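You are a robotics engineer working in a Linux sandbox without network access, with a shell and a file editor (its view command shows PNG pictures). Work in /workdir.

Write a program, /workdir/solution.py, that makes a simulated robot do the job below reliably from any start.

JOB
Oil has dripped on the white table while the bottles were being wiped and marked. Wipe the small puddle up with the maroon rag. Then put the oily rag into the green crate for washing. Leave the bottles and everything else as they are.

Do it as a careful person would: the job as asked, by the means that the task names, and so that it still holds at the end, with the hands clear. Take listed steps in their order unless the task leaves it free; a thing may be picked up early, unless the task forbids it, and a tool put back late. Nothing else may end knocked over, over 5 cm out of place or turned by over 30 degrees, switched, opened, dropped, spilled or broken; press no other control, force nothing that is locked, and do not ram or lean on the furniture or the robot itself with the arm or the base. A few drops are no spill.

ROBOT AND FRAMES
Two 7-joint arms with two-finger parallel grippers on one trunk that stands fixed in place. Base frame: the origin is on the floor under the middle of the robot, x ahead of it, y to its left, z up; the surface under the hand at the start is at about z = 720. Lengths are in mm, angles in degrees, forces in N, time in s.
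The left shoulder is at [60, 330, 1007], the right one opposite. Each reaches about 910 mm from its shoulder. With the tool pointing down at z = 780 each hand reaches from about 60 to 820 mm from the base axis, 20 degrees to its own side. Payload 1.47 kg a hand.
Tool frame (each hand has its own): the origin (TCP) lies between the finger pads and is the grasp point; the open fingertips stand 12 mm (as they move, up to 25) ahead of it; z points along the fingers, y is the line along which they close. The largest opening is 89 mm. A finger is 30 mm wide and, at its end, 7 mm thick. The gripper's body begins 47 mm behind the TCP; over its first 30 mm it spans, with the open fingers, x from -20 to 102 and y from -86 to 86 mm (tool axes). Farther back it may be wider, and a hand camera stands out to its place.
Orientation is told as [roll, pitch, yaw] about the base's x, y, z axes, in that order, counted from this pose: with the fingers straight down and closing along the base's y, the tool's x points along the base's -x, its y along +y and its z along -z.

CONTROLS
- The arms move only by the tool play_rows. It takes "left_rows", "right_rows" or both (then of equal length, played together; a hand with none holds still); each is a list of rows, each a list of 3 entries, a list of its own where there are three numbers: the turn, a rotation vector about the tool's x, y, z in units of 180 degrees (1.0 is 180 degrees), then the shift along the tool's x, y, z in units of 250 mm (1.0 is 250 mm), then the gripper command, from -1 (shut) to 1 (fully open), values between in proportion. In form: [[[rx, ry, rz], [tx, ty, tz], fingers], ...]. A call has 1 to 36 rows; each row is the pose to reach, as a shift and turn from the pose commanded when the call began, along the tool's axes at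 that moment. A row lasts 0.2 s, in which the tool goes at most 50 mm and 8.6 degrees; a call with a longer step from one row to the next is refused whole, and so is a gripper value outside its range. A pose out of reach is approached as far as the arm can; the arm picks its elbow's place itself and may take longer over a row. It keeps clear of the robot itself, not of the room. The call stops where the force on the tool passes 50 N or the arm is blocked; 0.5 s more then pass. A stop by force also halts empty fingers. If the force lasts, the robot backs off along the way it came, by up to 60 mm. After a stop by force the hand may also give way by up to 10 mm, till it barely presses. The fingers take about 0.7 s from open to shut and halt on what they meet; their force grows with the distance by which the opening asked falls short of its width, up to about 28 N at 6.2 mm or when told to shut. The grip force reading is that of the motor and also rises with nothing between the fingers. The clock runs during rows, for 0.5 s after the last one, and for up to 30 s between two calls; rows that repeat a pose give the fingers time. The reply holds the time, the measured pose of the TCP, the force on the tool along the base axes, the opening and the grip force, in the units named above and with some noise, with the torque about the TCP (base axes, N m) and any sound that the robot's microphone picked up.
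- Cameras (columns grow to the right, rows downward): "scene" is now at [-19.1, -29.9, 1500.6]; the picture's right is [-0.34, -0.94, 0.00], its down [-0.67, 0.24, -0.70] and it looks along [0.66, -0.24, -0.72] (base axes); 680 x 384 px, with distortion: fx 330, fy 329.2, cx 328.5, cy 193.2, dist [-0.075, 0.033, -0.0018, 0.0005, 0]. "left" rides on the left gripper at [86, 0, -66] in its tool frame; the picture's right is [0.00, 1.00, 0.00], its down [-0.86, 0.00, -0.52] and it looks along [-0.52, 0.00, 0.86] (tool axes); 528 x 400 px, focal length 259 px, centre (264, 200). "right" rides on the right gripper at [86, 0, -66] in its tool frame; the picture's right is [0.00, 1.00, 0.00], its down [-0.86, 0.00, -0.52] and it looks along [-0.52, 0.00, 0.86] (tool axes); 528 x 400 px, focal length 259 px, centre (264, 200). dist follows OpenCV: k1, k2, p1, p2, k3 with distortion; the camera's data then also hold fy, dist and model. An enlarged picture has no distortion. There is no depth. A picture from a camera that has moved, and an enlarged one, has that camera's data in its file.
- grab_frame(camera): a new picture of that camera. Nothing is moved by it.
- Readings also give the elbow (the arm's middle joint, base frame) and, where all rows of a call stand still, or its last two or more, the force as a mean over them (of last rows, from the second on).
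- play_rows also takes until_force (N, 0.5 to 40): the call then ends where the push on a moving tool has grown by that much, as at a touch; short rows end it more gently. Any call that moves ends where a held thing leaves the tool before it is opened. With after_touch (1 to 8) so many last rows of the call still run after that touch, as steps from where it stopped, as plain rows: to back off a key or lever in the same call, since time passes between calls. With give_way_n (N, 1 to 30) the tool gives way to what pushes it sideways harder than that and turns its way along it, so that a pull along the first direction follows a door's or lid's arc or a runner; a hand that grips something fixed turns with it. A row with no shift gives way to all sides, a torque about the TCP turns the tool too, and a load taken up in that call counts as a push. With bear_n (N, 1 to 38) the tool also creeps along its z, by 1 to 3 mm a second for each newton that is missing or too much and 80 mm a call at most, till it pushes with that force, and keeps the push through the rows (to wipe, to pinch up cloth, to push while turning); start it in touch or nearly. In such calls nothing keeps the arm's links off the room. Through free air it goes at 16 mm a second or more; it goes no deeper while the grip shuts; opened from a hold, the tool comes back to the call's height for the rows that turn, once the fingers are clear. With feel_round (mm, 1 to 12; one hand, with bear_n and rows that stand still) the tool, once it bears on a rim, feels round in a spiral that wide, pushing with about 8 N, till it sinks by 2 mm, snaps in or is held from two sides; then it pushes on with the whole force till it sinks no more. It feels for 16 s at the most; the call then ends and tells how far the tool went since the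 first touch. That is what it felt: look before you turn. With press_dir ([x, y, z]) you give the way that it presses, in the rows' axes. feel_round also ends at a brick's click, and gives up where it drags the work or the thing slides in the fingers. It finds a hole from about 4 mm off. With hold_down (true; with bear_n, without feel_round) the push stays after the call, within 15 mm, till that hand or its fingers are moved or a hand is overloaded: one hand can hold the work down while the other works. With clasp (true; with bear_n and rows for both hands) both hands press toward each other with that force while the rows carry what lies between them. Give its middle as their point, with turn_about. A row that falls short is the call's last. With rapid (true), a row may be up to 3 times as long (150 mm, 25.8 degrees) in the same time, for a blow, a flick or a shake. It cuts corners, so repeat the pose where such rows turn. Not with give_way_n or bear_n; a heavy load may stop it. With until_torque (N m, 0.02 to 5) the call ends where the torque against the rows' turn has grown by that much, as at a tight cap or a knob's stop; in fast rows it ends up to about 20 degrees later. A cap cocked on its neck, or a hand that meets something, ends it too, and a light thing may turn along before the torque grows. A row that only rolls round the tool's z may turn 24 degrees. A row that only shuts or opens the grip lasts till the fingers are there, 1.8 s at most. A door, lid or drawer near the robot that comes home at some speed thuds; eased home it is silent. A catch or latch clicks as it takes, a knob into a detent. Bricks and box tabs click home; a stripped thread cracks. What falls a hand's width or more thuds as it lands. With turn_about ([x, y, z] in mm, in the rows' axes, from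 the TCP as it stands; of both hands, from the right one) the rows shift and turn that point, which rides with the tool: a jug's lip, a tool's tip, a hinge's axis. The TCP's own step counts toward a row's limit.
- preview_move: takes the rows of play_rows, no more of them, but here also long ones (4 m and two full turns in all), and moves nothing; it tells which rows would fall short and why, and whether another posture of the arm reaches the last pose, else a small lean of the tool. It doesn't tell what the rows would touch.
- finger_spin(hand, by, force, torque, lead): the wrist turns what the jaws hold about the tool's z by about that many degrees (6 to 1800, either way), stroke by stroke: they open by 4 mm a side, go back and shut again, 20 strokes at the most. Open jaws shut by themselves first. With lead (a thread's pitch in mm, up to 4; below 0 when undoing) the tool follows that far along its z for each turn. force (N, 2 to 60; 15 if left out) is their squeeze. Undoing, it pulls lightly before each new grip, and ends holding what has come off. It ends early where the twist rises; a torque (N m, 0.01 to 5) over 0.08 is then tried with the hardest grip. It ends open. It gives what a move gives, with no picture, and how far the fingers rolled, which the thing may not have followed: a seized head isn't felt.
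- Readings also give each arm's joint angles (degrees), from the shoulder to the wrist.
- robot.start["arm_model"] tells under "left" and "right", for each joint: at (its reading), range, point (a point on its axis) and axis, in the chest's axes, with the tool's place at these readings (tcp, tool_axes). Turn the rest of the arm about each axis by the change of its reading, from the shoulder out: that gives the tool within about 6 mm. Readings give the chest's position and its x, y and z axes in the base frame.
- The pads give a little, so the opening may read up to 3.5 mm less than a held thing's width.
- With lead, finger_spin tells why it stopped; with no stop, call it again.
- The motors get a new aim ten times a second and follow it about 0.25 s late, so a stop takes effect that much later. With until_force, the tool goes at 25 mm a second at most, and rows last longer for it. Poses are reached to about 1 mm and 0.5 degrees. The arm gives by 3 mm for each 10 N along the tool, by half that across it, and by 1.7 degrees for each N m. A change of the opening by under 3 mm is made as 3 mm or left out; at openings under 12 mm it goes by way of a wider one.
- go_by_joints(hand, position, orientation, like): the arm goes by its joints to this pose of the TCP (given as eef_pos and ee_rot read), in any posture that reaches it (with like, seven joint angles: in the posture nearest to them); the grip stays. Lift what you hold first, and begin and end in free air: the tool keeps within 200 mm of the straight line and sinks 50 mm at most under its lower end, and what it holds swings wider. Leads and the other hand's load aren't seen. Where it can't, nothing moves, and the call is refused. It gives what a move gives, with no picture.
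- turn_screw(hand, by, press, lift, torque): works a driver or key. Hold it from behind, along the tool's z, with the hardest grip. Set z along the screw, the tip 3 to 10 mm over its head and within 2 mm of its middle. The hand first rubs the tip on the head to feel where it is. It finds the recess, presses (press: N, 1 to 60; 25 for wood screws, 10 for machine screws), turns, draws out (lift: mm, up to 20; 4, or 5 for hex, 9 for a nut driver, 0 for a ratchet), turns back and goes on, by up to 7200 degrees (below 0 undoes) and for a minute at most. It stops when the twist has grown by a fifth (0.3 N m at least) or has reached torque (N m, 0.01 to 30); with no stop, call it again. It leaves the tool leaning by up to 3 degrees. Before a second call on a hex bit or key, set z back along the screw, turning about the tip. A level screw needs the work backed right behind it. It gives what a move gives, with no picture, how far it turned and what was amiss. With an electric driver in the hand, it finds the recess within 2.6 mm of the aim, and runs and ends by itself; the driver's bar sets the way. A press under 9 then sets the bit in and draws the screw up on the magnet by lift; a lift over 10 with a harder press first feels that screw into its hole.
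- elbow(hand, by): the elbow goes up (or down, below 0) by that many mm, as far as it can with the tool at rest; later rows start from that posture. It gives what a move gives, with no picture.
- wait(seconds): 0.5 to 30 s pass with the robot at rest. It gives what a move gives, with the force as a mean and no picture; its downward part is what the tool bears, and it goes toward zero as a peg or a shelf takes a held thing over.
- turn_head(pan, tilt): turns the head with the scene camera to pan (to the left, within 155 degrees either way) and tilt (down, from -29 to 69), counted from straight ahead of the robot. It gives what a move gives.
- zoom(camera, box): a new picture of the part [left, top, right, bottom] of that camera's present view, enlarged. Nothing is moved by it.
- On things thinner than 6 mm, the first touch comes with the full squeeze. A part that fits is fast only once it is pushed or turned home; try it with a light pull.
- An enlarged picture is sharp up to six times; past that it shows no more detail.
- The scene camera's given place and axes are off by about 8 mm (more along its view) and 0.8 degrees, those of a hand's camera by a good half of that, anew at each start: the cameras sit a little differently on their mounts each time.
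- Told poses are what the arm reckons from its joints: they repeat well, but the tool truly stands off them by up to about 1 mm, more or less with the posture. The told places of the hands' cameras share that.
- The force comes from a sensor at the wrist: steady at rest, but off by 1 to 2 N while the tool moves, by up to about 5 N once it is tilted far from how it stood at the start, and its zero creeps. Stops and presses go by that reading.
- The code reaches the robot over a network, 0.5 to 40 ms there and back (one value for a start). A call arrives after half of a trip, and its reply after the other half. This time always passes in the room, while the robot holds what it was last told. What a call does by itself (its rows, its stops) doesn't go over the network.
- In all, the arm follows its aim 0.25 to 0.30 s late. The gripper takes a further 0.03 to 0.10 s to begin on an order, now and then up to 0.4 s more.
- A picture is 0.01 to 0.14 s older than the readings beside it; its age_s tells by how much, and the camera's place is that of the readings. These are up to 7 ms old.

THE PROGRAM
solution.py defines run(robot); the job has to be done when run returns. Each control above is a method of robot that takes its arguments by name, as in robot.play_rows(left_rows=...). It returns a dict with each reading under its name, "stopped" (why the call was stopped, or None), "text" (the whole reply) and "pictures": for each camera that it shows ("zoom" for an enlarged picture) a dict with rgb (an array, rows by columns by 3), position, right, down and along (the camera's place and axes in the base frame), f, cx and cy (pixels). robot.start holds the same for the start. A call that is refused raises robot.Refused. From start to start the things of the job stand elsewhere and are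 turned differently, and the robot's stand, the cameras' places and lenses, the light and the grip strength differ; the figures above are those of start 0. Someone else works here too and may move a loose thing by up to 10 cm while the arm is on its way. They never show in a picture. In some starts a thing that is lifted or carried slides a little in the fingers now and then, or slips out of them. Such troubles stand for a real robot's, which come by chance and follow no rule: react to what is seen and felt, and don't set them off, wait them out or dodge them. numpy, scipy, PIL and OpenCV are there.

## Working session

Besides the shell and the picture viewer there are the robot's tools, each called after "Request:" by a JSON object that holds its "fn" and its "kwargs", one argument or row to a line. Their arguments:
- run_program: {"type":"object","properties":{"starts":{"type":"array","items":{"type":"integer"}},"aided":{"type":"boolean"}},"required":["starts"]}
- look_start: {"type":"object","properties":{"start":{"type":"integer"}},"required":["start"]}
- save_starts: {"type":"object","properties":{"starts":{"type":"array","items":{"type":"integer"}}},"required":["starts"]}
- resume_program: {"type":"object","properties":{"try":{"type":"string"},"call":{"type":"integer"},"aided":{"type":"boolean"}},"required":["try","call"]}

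Start 0 reads:
time_s: 0.0
left_eef_pos: [338.4, 197.0, 1136.2]
left_ee_rot: [0.0, 0.0, 0.0]
left_contact_force: [0.0, 0.0, 0.0]
left_wrist_torque: [0.0, 0.0, 0.0]
left_finger_gap: 88.9
left_finger_force: 0.0
left_joint angles: [66.8, -36.2, -26.2, 116.8, -15.2, 96.3, -136.5]
left_elbow: [28.1, 463.0, 1271.1]
right_eef_pos: [376.1, -107.6, 1122.2]
right_ee_rot: [0.0, 0.0, 0.1]
right_contact_force: [0.0, 0.0, 0.0]
right_wrist_torque: [0.0, 0.0, 0.0]
right_finger_gap: 88.9
right_finger_force: 0.1
right_joint angles: [51.1, -17.3, -13.0, 108.6, -3.8, 88.3, -141.2]
right_elbow: [45.2, -367.0, 1302.0]
chest position: [-0.1, 0.1, 1006.9]
chest axes: [[1.0, -0.0002, 0.0], [0.0002, 1.0, 0.0], [0.0, 0.0, 1.0]]
head pan, tilt: [-19.8, 45.7]
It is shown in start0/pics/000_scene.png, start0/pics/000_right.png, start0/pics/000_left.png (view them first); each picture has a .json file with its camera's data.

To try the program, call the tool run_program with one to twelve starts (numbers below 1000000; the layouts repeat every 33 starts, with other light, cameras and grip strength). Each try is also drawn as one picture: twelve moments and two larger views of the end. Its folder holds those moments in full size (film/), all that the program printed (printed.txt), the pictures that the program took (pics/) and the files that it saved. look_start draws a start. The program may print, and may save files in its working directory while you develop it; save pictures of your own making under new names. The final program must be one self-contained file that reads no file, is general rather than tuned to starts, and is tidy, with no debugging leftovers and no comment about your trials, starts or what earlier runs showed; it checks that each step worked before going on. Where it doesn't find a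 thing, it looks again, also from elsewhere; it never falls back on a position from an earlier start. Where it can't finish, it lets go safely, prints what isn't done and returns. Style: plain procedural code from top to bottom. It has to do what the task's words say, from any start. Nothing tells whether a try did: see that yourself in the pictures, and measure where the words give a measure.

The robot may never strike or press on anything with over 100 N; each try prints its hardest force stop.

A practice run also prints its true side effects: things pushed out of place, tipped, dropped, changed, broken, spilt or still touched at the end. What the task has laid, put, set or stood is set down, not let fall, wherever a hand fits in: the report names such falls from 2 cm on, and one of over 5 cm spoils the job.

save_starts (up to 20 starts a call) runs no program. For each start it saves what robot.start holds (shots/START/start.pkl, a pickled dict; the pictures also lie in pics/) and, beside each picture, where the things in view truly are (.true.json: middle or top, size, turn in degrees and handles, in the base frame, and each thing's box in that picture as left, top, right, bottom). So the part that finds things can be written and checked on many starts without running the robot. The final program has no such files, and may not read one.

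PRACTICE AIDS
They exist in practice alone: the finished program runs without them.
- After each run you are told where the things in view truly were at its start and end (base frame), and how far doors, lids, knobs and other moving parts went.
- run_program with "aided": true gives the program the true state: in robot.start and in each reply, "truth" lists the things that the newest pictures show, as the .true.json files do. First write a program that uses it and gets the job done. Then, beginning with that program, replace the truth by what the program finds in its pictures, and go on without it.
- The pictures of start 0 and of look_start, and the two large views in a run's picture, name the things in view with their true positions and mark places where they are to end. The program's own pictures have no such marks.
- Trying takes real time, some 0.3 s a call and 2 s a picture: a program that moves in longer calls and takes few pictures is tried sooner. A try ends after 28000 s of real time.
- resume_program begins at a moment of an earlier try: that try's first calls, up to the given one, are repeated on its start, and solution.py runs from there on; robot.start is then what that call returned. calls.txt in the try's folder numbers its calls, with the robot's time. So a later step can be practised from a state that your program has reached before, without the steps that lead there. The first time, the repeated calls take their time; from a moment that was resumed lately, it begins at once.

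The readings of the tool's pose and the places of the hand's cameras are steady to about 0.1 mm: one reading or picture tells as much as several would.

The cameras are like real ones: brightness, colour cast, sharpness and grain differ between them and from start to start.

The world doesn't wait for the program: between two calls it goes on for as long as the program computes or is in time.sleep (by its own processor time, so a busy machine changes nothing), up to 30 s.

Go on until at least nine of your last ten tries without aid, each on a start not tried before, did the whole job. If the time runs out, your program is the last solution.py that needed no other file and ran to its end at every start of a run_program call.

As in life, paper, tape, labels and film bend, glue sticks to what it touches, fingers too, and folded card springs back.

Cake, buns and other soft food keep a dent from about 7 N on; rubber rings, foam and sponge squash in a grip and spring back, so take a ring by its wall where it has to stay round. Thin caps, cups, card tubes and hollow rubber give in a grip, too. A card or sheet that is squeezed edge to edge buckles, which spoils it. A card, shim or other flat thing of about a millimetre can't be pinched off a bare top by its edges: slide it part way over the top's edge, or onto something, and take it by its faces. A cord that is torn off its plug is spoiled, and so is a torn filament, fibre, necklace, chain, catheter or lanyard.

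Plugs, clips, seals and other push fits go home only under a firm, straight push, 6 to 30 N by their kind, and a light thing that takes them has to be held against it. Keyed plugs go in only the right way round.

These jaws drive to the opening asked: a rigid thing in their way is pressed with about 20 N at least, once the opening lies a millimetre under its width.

```bash
cd /workdir; ls -laR . | head -50; cat start0/pics/*.json
```

```text
.:
total 16
drwxr-xr-x  4 agent agent 4096 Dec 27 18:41 .
drwxr-xr-x 22 root  root  4096 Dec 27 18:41 ..
drwxr-xr-x  2 agent agent 4096 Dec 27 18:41 pics
drwxr-xr-x  3 agent agent 4096 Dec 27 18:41 start0

./pics:
total 8
drwxr-xr-x 2 agent agent 4096 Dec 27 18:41 .
drwxr-xr-x 4 agent agent 4096 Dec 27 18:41 ..

./start0:
total 12
drwxr-xr-x 3 agent agent 4096 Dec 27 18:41 .
drwxr-xr-x 4 agent agent 4096 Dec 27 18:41 ..
drwxr-xr-x 2 agent agent 4096 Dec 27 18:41 pics

./start0/pics:
total 928
drwxr-xr-x 2 agent agent   4096 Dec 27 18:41 .
drwxr-xr-x 3 agent agent   4096 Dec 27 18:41 ..
-rw-r--r-- 1 agent agent    194 Jan  1  1970 000_left.json
-rw-r--r-- 1 agent agent 323146 Jan  1  1970 000_left.png
-rw-r--r-- 1 agent agent    195 Jan  1  1970 000_right.json
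-rw-r--r-- 1 agent agent 258538 Jan  1  1970 000_right.png
-rw-r--r-- 1 agent agent    274 Jan  1  1970 000_scene.json
-rw-r--r-- 1 agent agent 342247 Jan  1  1970 000_scene.png
{"position": [252.2, 196.4, 1202.2], "right": [0.001, 1.0, -0.0001], "down": [0.8564, -0.0008, 0.5163], "along": [0.5163, -0.0006, -0.8564], "f": 259.2, "cx": 264.0, "cy": 200.0, "age_s": 0.038}{"position": [289.3, -106.6, 1189.3], "right": [-0.0003, 1.0, -0.0001], "down": [0.8562, 0.0002, 0.5165], "along": [0.5165, 0.0001, -0.8562], "f": 259.2, "cx": 264.0, "cy": 200.0, "age_s": 0.025}{"position": [-19.1, -29.9, 1500.6], "right": [-0.3389, -0.9408, 0.0], "down": [-0.6729, 0.2424, -0.6989], "along": [0.6575, -0.2368, -0.7152], "f": 330.0, "cx": 328.5, "cy": 193.2, "fy": 329.2, "dist": [-0.075, 0.033, -0.0018, 0.0005, 0], "model": "radial", "age_s": 0.045}
```

View /workdir/start0/pics/000_scene.png

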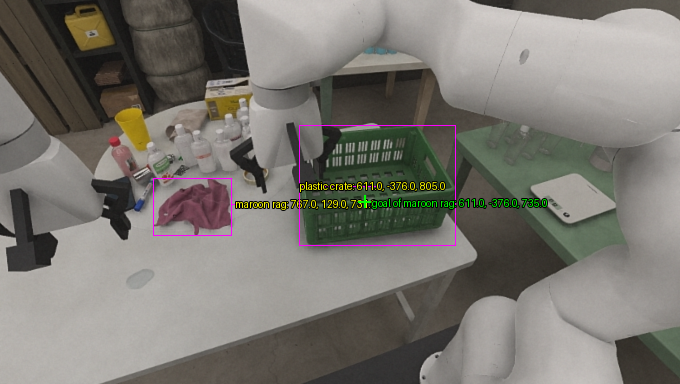

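View /workdir/start0/pics/000_right.png

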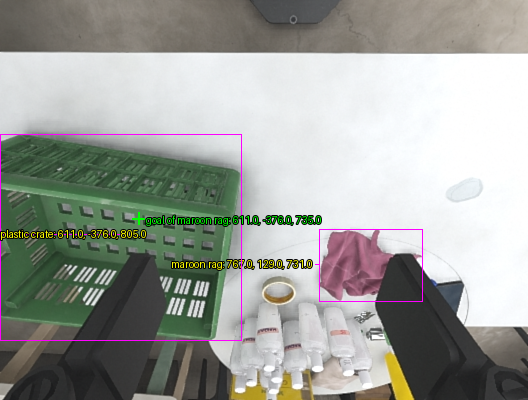

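View /workdir/start0/pics/000_left.png

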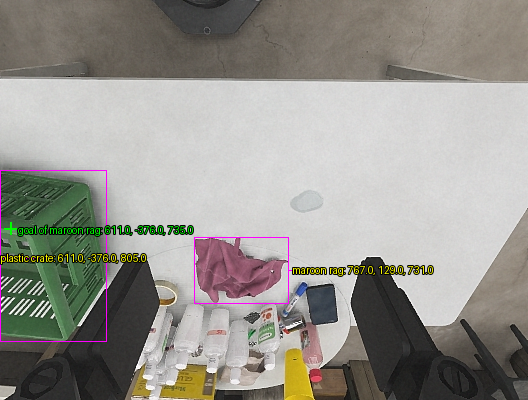

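Request:
{"fn": "save_starts", "kwargs": {
  "starts": [0,1,2,3,4,5,6,7,8,9,10,11,12,13,14,15,16,17,18,19]
}}

```text
shots/0: start.pkl, pics/000_scene.true.json, pics/000_right.true.json, pics/000_left.true.json
shots/1: start.pkl, pics/000_scene.true.json, pics/000_right.true.json, pics/000_left.true.json
shots/2: start.pkl, pics/000_scene.true.json, pics/000_right.true.json, pics/000_left.true.json
shots/3: start.pkl, pics/000_scene.true.json, pics/000_right.true.json, pics/000_left.true.json
shots/4: start.pkl, pics/000_scene.true.json, pics/000_right.true.json, pics/000_left.true.json
shots/5: start.pkl, pics/000_scene.true.json, pics/000_right.true.json, pics/000_left.true.json
shots/6: start.pkl, pics/000_scene.true.json, pics/000_right.true.json, pics/000_left.true.json
shots/7: start.pkl, pics/000_scene.true.json, pics/000_right.true.json, pics/000_left.true.json
shots/8: start.pkl, pics/000_scene.true.json, pics/000_right.true.json, pics/000_left.true.json
shots/9: start.pkl, pics/000_scene.true.json, pics/000_right.true.json, pics/000_left.true.json
shots/10: start.pkl, pics/000_scene.true.json, pics/000_right.true.json, pics/000_left.true.json
shots/11: start.pkl, pics/000_scene.true.json, pics/000_right.true.json, pics/000_left.true.json
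shots/12: start.pkl, pics/000_scene.true.json, pics/000_right.true.json, pics/000_left.true.json
shots/13: start.pkl, pics/000_scene.true.json, pics/000_right.true.json, pics/000_left.true.json
shots/14: start.pkl, pics/000_scene.true.json, pics/000_right.true.json, pics/000_left.true.json
shots/15: start.pkl, pics/000_scene.true.json, pics/000_right.true.json, pics/000_left.true.json
shots/16: start.pkl, pics/000_scene.true.json, pics/000_right.true.json, pics/000_left.true.json
shots/17: start.pkl, pics/000_scene.true.json, pics/000_right.true.json, pics/000_left.true.json
shots/18: start.pkl, pics/000_scene.true.json, pics/000_right.true.json, pics/000_left.true.json
shots/19: start.pkl, pics/000_scene.true.json, pics/000_right.true.json, pics/000_left.true.json
```

```bash
cd /workdir; ls -R shots | head -40; nproc; python -V; python -c "import cv2,scipy,numpy;print(cv2.__version__,scipy.__version__,numpy.__version__)"
```

```text
shots:
0
1
10
11
12
13
14
15
16
17
18
19
2
3
4
5
6
7
8
9

shots/0:
pics
start.pkl

shots/0/pics:
000_left.json
000_left.png
000_left.true.json
000_right.json
000_right.png
000_right.true.json
000_scene.json
000_scene.png
000_scene.true.json

shots/1:
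pics
start.pkl
2
Python 3.13.15
4.12.0 1.16.1 2.3.5
```

Request:
{"fn": "save_starts", "kwargs": {
  "starts": [20,21,22,23,24,25,26,27,28,29,30,31,32]
}}

```text
shots/20: start.pkl, pics/000_scene.true.json, pics/000_right.true.json, pics/000_left.true.json
shots/21: start.pkl, pics/000_scene.true.json, pics/000_right.true.json, pics/000_left.true.json
shots/22: start.pkl, pics/000_scene.true.json, pics/000_right.true.json, pics/000_left.true.json
shots/23: start.pkl, pics/000_scene.true.json, pics/000_right.true.json, pics/000_left.true.json
shots/24: start.pkl, pics/000_scene.true.json, pics/000_right.true.json, pics/000_left.true.json
shots/25: start.pkl, pics/000_scene.true.json, pics/000_right.true.json, pics/000_left.true.json
shots/26: start.pkl, pics/000_scene.true.json, pics/000_right.true.json, pics/000_left.true.json
shots/27: start.pkl, pics/000_scene.true.json, pics/000_right.true.json, pics/000_left.true.json
shots/28: start.pkl, pics/000_scene.true.json, pics/000_right.true.json, pics/000_left.true.json
shots/29: start.pkl, pics/000_scene.true.json, pics/000_right.true.json, pics/000_left.true.json
shots/30: start.pkl, pics/000_scene.true.json, pics/000_right.true.json, pics/000_left.true.json
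shots/31: start.pkl, pics/000_scene.true.json, pics/000_right.true.json, pics/000_left.true.json
shots/32: start.pkl, pics/000_scene.true.json, pics/000_right.true.json, pics/000_left.true.json
```

```bash
cd /workdir; cat shots/0/pics/*.true.json; python -c "
import pickle
d=pickle.load(open('shots/0/start.pkl','rb'))
for k,v in d.items():
    if k=='pictures':
        for c,p in v.items(): print(c,{a:(b.shape if a=='rgb' else b) for a,b in p.items()})
    else: print(k,':',v)
"
```

```text
{"time_s": 0.0, "things": [{"name": "maroon rag", "centre": [767.0, 129.0, 731.0], "corners": [[858.0, 184.0, 725.0], [727.0, 268.0, 721.0], [651.0, 43.0, 727.0], [830.0, 35.0, 723.0]], "top_z": 761.0, "own_corners": [[727.0, 268.0, 721.0], [651.0, 43.0, 727.0], [826.0, 32.0, 724.0], [861.0, 180.0, 725.0]], "lies_open": 0.63, "box": [194, 237, 288, 303]}, {"name": "plastic crate", "centre": [611.0, -376.0, 805.0], "size": [400.0, 300.0, 170.0], "yaw": 80.0, "tilt": 0, "foot_top_z": [720.0, 890.0], "handles": [[576.0, -568.0, 875.0], [645.0, -184.0, 875.0]], "box": [0, 170, 106, 341]}]}{"time_s": 0.0, "things": [{"name": "maroon rag", "centre": [767.0, 129.0, 731.0], "corners": [[858.0, 184.0, 725.0], [727.0, 268.0, 721.0], [651.0, 43.0, 727.0], [830.0, 35.0, 723.0]], "top_z": 761.0, "own_corners": [[727.0, 268.0, 721.0], [651.0, 43.0, 727.0], [826.0, 32.0, 724.0], [861.0, 180.0, 725.0]], "lies_open": 0.63, "box": [319, 229, 422, 301]}, {"name": "plastic crate", "centre": [611.0, -376.0, 805.0], "size": [400.0, 300.0, 170.0], "yaw": 80.0, "tilt": 0, "foot_top_z": [720.0, 890.0], "handles": [[576.0, -568.0, 875.0], [645.0, -184.0, 875.0]], "box": [0, 134, 241, 340]}]}{"time_s": 0.0, "things": [{"name": "maroon rag", "centre": [767.0, 129.0, 731.0], "corners": [[858.0, 184.0, 725.0],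 [727.0, 268.0, 721.0], [651.0, 43.0, 727.0], [830.0, 35.0, 723.0]], "top_z": 761.0, "own_corners": [[727.0, 268.0, 721.0], [651.0, 43.0, 727.0], [826.0, 32.0, 724.0], [861.0, 180.0, 725.0]], "lies_open": 0.63, "box": [153, 178, 231, 235]}, {"name": "plastic crate", "centre": [611.0, -376.0, 805.0], "size": [400.0, 300.0, 170.0], "yaw": 80.0, "tilt": 0, "foot_top_z": [720.0, 890.0], "handles": [[576.0, -568.0, 875.0], [645.0, -184.0, 875.0]], "box": [299, 125, 455, 245]}]}stopped : None
text : time_s: 0.0
left_eef_pos: [338.4, 197.0, 1136.2]
left_ee_rot: [0.0, 0.0, 0.0]
left_contact_force: [0.0, 0.0, 0.0]
left_wrist_torque: [0.0, 0.0, 0.0]
left_finger_gap: 88.9
left_finger_force: 0.0
left_joint angles: [66.8, -36.2, -26.2, 116.8, -15.2, 96.3, -136.5]
left_elbow: [28.1, 463.0, 1271.1]
right_eef_pos: [376.1, -107.6, 1122.2]
right_ee_rot: [0.0, 0.0, 0.1]
right_contact_force: [0.0, 0.0, 0.0]
right_wrist_torque: [0.0, 0.0, 0.0]
right_finger_gap: 88.9
right_finger_force: 0.1
right_joint angles: [51.1, -17.3, -13.0, 108.6, -3.8, 88.3, -141.2]
right_elbow: [45.2, -367.0, 1302.0]
chest position: [-0.1, 0.1, 1006.9]
chest axes: [[1.0, -0.0002, 0.0], [0.0002, 1.0, 0.0], [0.0, 0.0, 1.0]]
head pan, tilt: [-19.8, 45.7]
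time_s : 0.0
left_eef_pos : [338.4, 197.0, 1136.2]
left_ee_rot : [0.0, 0.0, 0.0]
left_contact_force : [0.0, 0.0, 0.0]
left_wrist_torque : [0.0, 0.0, 0.0]
left_finger_gap : 88.9
left_finger_force : 0.0
left_joint angles : [66.8, -36.2, -26.2, 116.8, -15.2, 96.3, -136.5]
left_elbow : [28.1, 463.0, 1271.1]
right_eef_pos : [376.1, -107.6, 1122.2]
right_ee_rot : [0.0, 0.0, 0.1]
right_contact_force : [0.0, 0.0, 0.0]
right_wrist_torque : [0.0, 0.0, 0.0]
right_finger_gap : 88.9
right_finger_force : 0.1
right_joint angles : [51.1, -17.3, -13.0, 108.6, -3.8, 88.3, -141.2]
right_elbow : [45.2, -367.0, 1302.0]
chest position : [-0.1, 0.1, 1006.9]
chest axes : [[1.0, -0.0002, 0.0], [0.0002, 1.0, 0.0], [0.0, 0.0, 1.0]]
head pan, tilt : [-19.8, 45.7]
scene {'position': array([ -19.1,  -29.9, 1500.6]), 'right': array([-0.3389, -0.9408,  0.    ]), 'down': array([-0.6729,  0.2424, -0.6989]), 'along': array([ 0.6575, -0.2368, -0.7152]), 'f': 330.0, 'cx': 328.5, 'cy': 193.2, 'fy': 329.2, 'dist': array([-0.075 ,  0.033 , -0.0018,  0.0005,  0.    ]), 'model': 'radial', 'age_s': 0.045, 'rgb': (384, 680, 3)}
right {'position': array([ 289.3, -106.6, 1189.3]), 'right': array([-3.e-04,  1.e+00, -1.e-04]), 'down': array([8.562e-01, 2.000e-04, 5.165e-01]), 'along': array([ 5.165e-01,  1.000e-04, -8.562e-01]), 'f': 259.2, 'cx': 264.0, 'cy': 200.0, 'age_s': 0.025, 'rgb': (400, 528, 3)}
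left {'position': array([ 252.2,  196.4, 1202.2]), 'right': array([ 1.e-03,  1.e+00, -1.e-04]), 'down': array([ 8.564e-01, -8.000e-04,  5.163e-01]), 'along': array([ 5.163e-01, -6.000e-04, -8.564e-01]), 'f': 259.2, 'cx': 264.0, 'cy': 200.0, 'age_s': 0.038, 'rgb': (400, 528, 3)}
arm_model : {'left': {'at': [66.84, -36.18, -26.22, 116.79, -15.21, 96.26, -136.53], 'range': [[-175.0, 175.0], [-116.0, 118.0], [-175.0, 175.0], [-3.0, 181.0], [-175.0, 175.0], [-95.0, 178.0], [-175.0, 175.0]], 'point': [[60.0, 330.0, 0.0], [60.0, 330.0, 0.0], [-8.0, 489.0, 236.5], [28.3, 463.2, 264.3], [283.4, 249.3, 376.0], [283.4, 249.3, 376.0], [338.6, 197.1, 279.0]], 'axis': [[0.0, 0.0, -1.0], [0.9194, 0.3932, 0.0], [0.2321, -0.5428, -0.8072], [0.6846, 0.6807, -0.2608], [-0.7214, 0.6839, -0.109], [0.6879, 0.7258, 0.0], [0.0, 0.0, 1.0]], 'slides': [False, False, False, False, False, False, False], 'tcp': [338.6, 197.1, 129.2], 'tool_axes': [[-1.0, 0.0, 0.0], [0.0, 1.0, 0.0], [0.0, 0.0, -1.0]]}, 'right': {'at': [51.14, -17.31, -12.97, 108.61, -3.85, 88.25, -141.22], 'range': [[-175.0, 175.0], [-116.0, 118.0], [-175.0, 175.0], [-3.0, 181.0], [-175.0, 175.0], [-95.0, 178.0], [-175.0, 175.0]], 'point': [[60.0, -330.0, 0.0], [60.0, -330.0, 0.0], [5.3, -397.9, 279.7], [45.1, -367.2, 295.0], [316.8, -155.1, 362.0], [316.8, -155.1, 362.0], [376.1, -107.4, 265.0]], 'axis': [[0.0, 0.0, 1.0], [-0.7786, 0.6275, 0.0], [-0.1867, -0.2316, 0.9547], [-0.6243, 0.7783, 0.0668], [0.7785, 0.627, -0.03], [-0.6273, 0.7788, -0.0003], [0.0006, 0.0, -1.0]], 'slides': [False, False, False, False, False, False, False], 'tcp': [376.1, -107.4, 115.2], 'tool_axes': [[-1.0, -0.0013, -0.0006], [-0.0013, 1.0, 0.0], [0.0006, 0.0, -1.0]]}}
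```

```bash
cd /workdir; mkdir -p dev out; cat > dev/mont.py <<'E'
import pickle,json,numpy as np,cv2
for s in range(33):
    d=pickle.load(open(f'shots/{s}/start.pkl','rb'))
    th={}
    for c in ('scene','left','right'):
        for t in json.load(open(f'shots/{s}/pics/000_{c}.true.json'))['things']: th[t['name']]=t
    r=th.get('maroon rag',{});c=th.get('plastic crate',{})
    print(s,'rag',r.get('centre'),r.get('top_z'),r.get('lies_open'),'crate',c.get('centre'),c.get('yaw'),c.get('size'),'L',d['left_eef_pos'],'R',d['right_eef_pos'],d['head pan, tilt'],[k for k in th if k not in('maroon rag','plastic crate')])
for g in range(3):
    ims=[cv2.cvtColor(pickle.load(open(f'shots/{s}/start.pkl','rb'))['pictures']['scene']['rgb'],cv2.COLOR_RGB2BGR) for s in range(g*12,min(33,g*12+12))]
    for i,im in enumerate(ims): cv2.putText(im,str(g*12+i),(5,25),0,0.9,(0,255,255),2)
    while len(ims)%3: ims.append(ims[0]*0)
    cv2.imwrite(f'out/scene{g}.png',np.vstack([np.hstack(ims[i:i+3]) for i in range(0,len(ims),3)]))
E
python dev/mont.py
```

```text
0 rag [767.0, 129.0, 731.0] 761.0 0.63 crate [611.0, -376.0, 805.0] 80.0 [400.0, 300.0, 170.0] L [338.4, 197.0, 1136.2] R [376.1, -107.6, 1122.2] [-19.8, 45.7] []
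1 rag [817.0, 79.0, 731.0] 761.0 0.63 crate [528.0, -396.0, 805.0] -127.0 [400.0, 300.0, 170.0] L [354.5, 167.3, 1111.2] R [342.2, -190.8, 1179.8] [-17.0, 44.9] []
2 rag [767.0, 29.0, 731.0] 761.0 0.63 crate [582.0, -507.0, 805.0] 23.0 [400.0, 300.0, 170.0] L [367.9, 131.6, 1147.8] R [348.4, -178.8, 1160.1] [-20.0, 45.1] []
3 rag [717.0, 130.0, 731.0] 761.0 0.63 crate [518.0, -276.0, 805.0] -104.0 [400.0, 300.0, 170.0] L [390.9, 248.7, 1111.2] R [372.6, -121.0, 1195.8] [-10.1, 52.5] []
4 rag [767.0, 79.0, 731.0] 761.0 0.63 crate [625.0, -446.0, 805.0] 136.0 [400.0, 300.0, 170.0] L [363.2, 145.9, 1115.2] R [349.3, -177.5, 1154.3] [-22.8, 45.1] []
5 rag [767.0, 79.0, 731.0] 761.0 0.63 crate [568.0, -418.0, 805.0] -166.0 [400.0, 300.0, 170.0] L [373.7, 117.4, 1180.0] R [357.5, -161.0, 1139.3] [-30.8, 55.6] []
6 rag [767.0, 29.0, 731.0] 761.0 0.63 crate [578.0, -370.0, 805.0] 83.0 [400.0, 300.0, 170.0] L [357.4, 159.5, 1152.1] R [360.2, -153.0, 1129.0] [-29.6, 54.8] []
7 rag [817.0, 79.0, 731.0] 761.0 0.63 crate [560.0, -229.0, 805.0] 8.0 [400.0, 300.0, 170.0] L [349.9, 176.0, 1185.5] R [378.5, -99.1, 1127.3] [-15.8, 44.8] []
8 rag [717.0, 130.0, 731.0] 761.0 0.63 crate [459.0, -184.0, 805.0] -8.0 [400.0, 300.0, 170.0] L [324.0, 221.2, 1173.1] R [371.5, -121.7, 1123.3] [-2.8, 60.3] []
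9 rag [817.0, 129.0, 731.0] 761.0 0.63 crate [482.0, -361.0, 805.0] -81.0 [400.0, 300.0, 170.0] L [361.5, 151.1, 1113.1] R [356.1, -162.0, 1188.5] [-21.6, 53.1] []
10 rag [767.0, 29.0, 731.0] 761.0 0.63 crate [539.0, -277.0, 805.0] -172.0 [400.0, 300.0, 170.0] L [375.3, 113.6, 1114.5] R [352.5, -171.2, 1131.6] [-17.1, 58.6] []
11 rag [817.0, 29.0, 731.0] 761.0 0.63 crate [606.0, -315.0, 805.0] -100.0 [400.0, 300.0, 170.0] L [372.5, 120.7, 1134.2] R [363.6, -145.4, 1134.0] [-16.0, 41.6] []
12 rag [767.0, 79.0, 731.0] 761.0 0.63 crate [497.0, -307.0, 805.0] -122.0 [400.0, 300.0, 170.0] L [348.2, 180.1, 1204.4] R [371.2, -125.5, 1122.7] [-7.9, 58.5] []
13 rag [767.0, 129.0, 731.0] 761.0 0.63 crate [582.0, -344.0, 805.0] 164.0 [400.0, 300.0, 170.0] L [359.0, 156.4, 1166.5] R [367.2, -134.9, 1136.0] [-13.7, 50.3] []
14 rag [717.0, 29.0, 731.0] 761.0 0.63 crate [520.0, -512.0, 805.0] 177.0 [400.0, 300.0, 170.0] L [371.3, 124.9, 1166.1] R [388.7, -251.6, 1114.4] [-35.0, 47.0] []
15 rag [817.0, 79.0, 731.0] 761.0 0.63 crate [525.0, -314.0, 805.0] 166.0 [400.0, 300.0, 170.0] L [355.2, 164.6, 1144.1] R [351.2, -172.1, 1106.7] [-7.0, 53.7] []
16 rag [817.0, 79.0, 731.0] 761.0 0.63 crate [540.0, -308.0, 805.0] -68.0 [400.0, 300.0, 170.0] L [361.5, 151.0, 1209.2] R [356.7, -161.1, 1191.9] [-5.5, 44.4] []
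17 rag [817.0, 129.0, 731.0] 761.0 0.63 crate [602.0, -412.0, 805.0] -83.0 [400.0, 300.0, 170.0] L [348.2, 179.5, 1206.9] R [349.7, -176.9, 1147.1] [-4.5, 46.5] []
18 rag [767.0, 29.0, 731.0] 761.0 0.63 crate [482.0, -494.0, 805.0] -84.0 [400.0, 300.0, 170.0] L [371.5, 124.8, 1120.3] R [338.7, -196.8, 1116.0] [-20.0, 47.3] []
19 rag [767.0, 29.0, 731.0] 761.0 0.63 crate [477.0, -305.0, 805.0] 177.0 [400.0, 300.0, 170.0] L [378.5, 101.0, 1180.2] R [364.8, -142.2, 1173.6] [-16.0, 59.5] []
20 rag [767.0, 29.0, 731.0] 761.0 0.63 crate [545.0, -290.0, 805.0] -2.0 [400.0, 300.0, 170.0] L [376.0, 110.2, 1154.5] R [360.4, -152.5, 1189.4] [-5.6, 44.3] []
21 rag [767.0, 29.0, 731.0] 761.0 0.63 crate [479.0, -331.0, 805.0] 73.0 [400.0, 300.0, 170.0] L [379.5, 96.5, 1185.2] R [360.3, -153.1, 1165.2] [-10.9, 47.6] []
22 rag [817.0, 79.0, 731.0] 761.0 0.63 crate [517.0, -238.0, 805.0] 176.0 [400.0, 300.0, 170.0] L [350.3, 175.3, 1131.2] R [369.6, -128.8, 1172.5] [-15.8, 49.0] []
23 rag [767.0, 129.0, 731.0] 761.0 0.63 crate [519.0, -389.0, 805.0] 47.0 [400.0, 300.0, 170.0] L [348.8, 178.0, 1127.7] R [368.4, -133.1, 1165.2] [-29.0, 57.8] []
24 rag [817.0, 79.0, 731.0] 761.0 0.63 crate [510.0, -237.0, 805.0] -7.0 [400.0, 300.0, 170.0] L [364.7, 143.0, 1163.7] R [359.8, -153.9, 1114.7] [-0.7, 55.8] []
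25 rag [767.0, 79.0, 731.0] 761.0 0.63 crate [496.0, -358.0, 805.0] -13.0 [400.0, 300.0, 170.0] L [349.8, 175.9, 1169.0] R [366.5, -139.4, 1145.9] [-15.5, 51.8] []
26 rag [717.0, 129.0, 731.0] 761.0 0.63 crate [424.0, -417.0, 805.0] -19.0 [400.0, 300.0, 170.0] L [368.9, 133.5, 1172.0] R [364.2, -142.1, 1124.3] [-17.3, 57.1] []
27 rag [817.0, 129.0, 731.0] 761.0 0.63 crate [583.0, -393.0, 805.0] 42.0 [400.0, 300.0, 170.0] L [367.1, 136.7, 1128.7] R [369.8, -127.6, 1181.3] [-13.0, 46.3] []
28 rag [717.0, 129.0, 731.0] 761.0 0.63 crate [485.0, -283.0, 805.0] -90.0 [400.0, 300.0, 170.0] L [328.6, 212.6, 1208.6] R [373.0, -119.2, 1175.8] [-14.4, 46.7] []
29 rag [767.0, 129.0, 731.0] 761.0 0.63 crate [530.0, -251.0, 805.0] 167.0 [400.0, 300.0, 170.0] L [356.9, 162.8, 1151.6] R [377.5, -103.4, 1180.0] [-24.0, 55.7] []
30 rag [767.0, 129.0, 731.0] 761.0 0.63 crate [619.0, -396.0, 805.0] -49.0 [400.0, 300.0, 170.0] L [365.8, 139.8, 1105.1] R [348.5, -178.6, 1200.2] [-23.9, 42.4] []
31 rag [767.0, 79.0, 731.0] 761.0 0.63 crate [572.0, -458.0, 805.0] -175.0 [400.0, 300.0, 170.0] L [364.0, 144.5, 1145.0] R [349.5, -175.3, 1145.8] [-30.4, 50.3] []
32 rag [817.0, 129.0, 731.0] 761.0 0.63 crate [557.0, -395.0, 805.0] -7.0 [400.0, 300.0, 170.0] L [345.5, 184.0, 1148.9] R [374.5, -114.4, 1123.2] [-21.8, 46.5] []
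```

View /workdir/out/scene0.png

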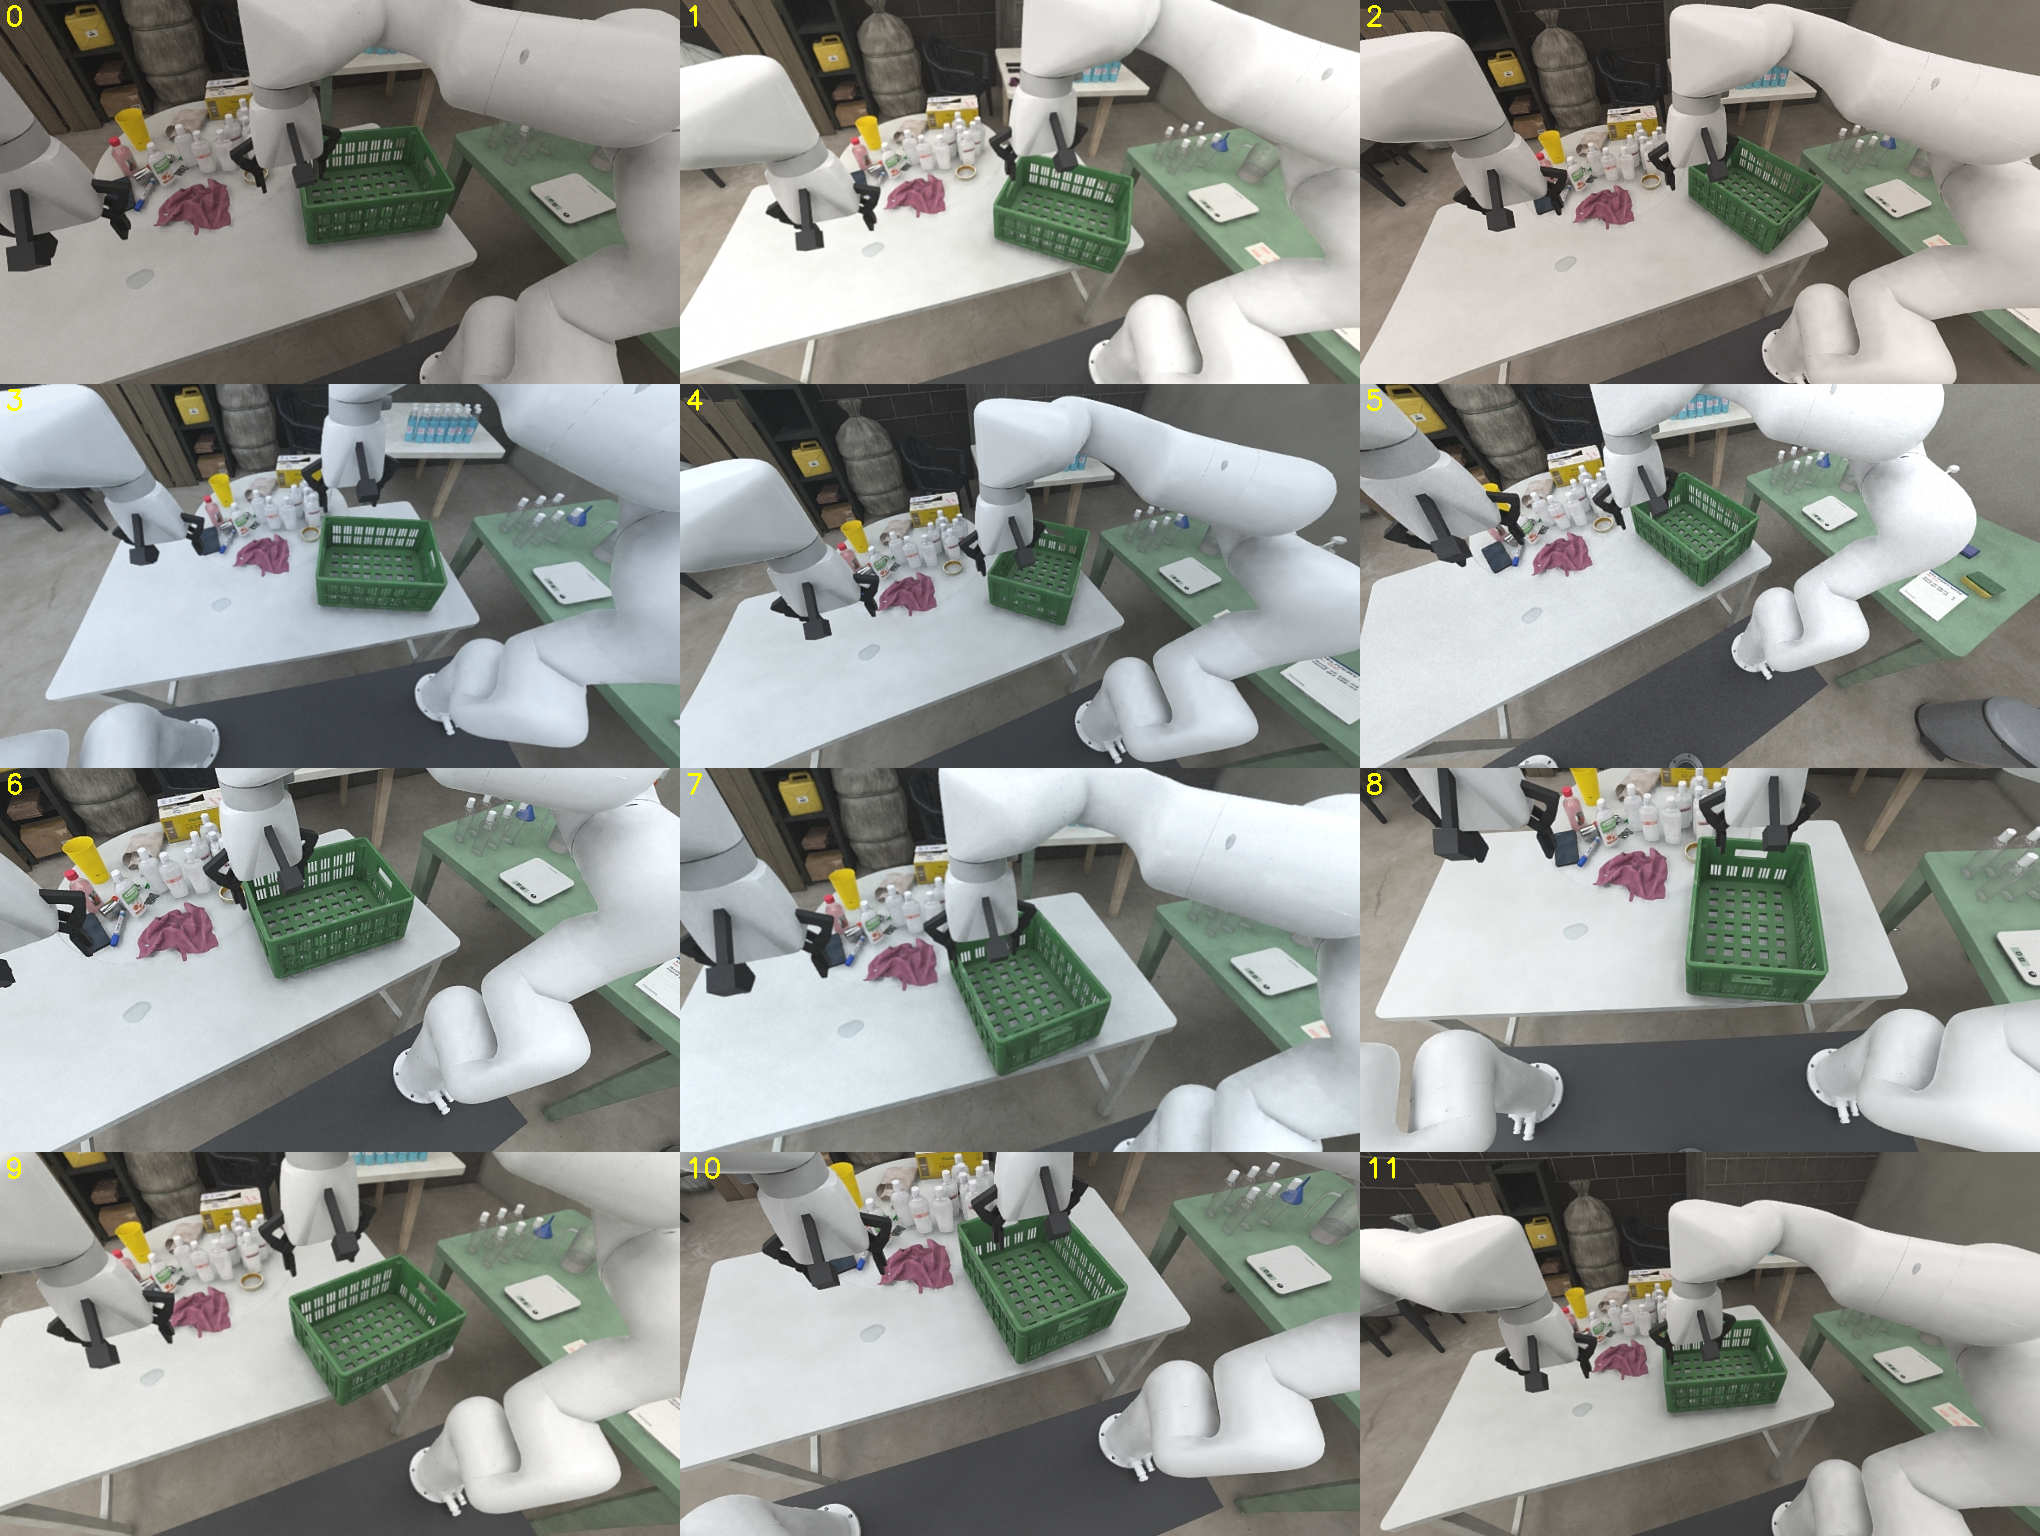

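```bash
cd /workdir; cat > dev/mont2.py <<'E'
import pickle,json,numpy as np,cv2
for cam in('left','right'):
  for g in range(3):
    ims=[cv2.cvtColor(pickle.load(open(f'shots/{s}/start.pkl','rb'))['pictures'][cam]['rgb'],cv2.COLOR_RGB2BGR) for s in range(g*12,min(33,g*12+12))]
    for i,im in enumerate(ims): cv2.putText(im,str(g*12+i),(5,25),0,0.9,(0,255,255),2)
    while len(ims)%4: ims.append(ims[0]*0)
    cv2.imwrite(f'out/{cam}{g}.png',np.vstack([np.hstack(ims[i:i+4]) for i in range(0,len(ims),4)]))
E
python dev/mont2.py
```

```text
(no output)
```

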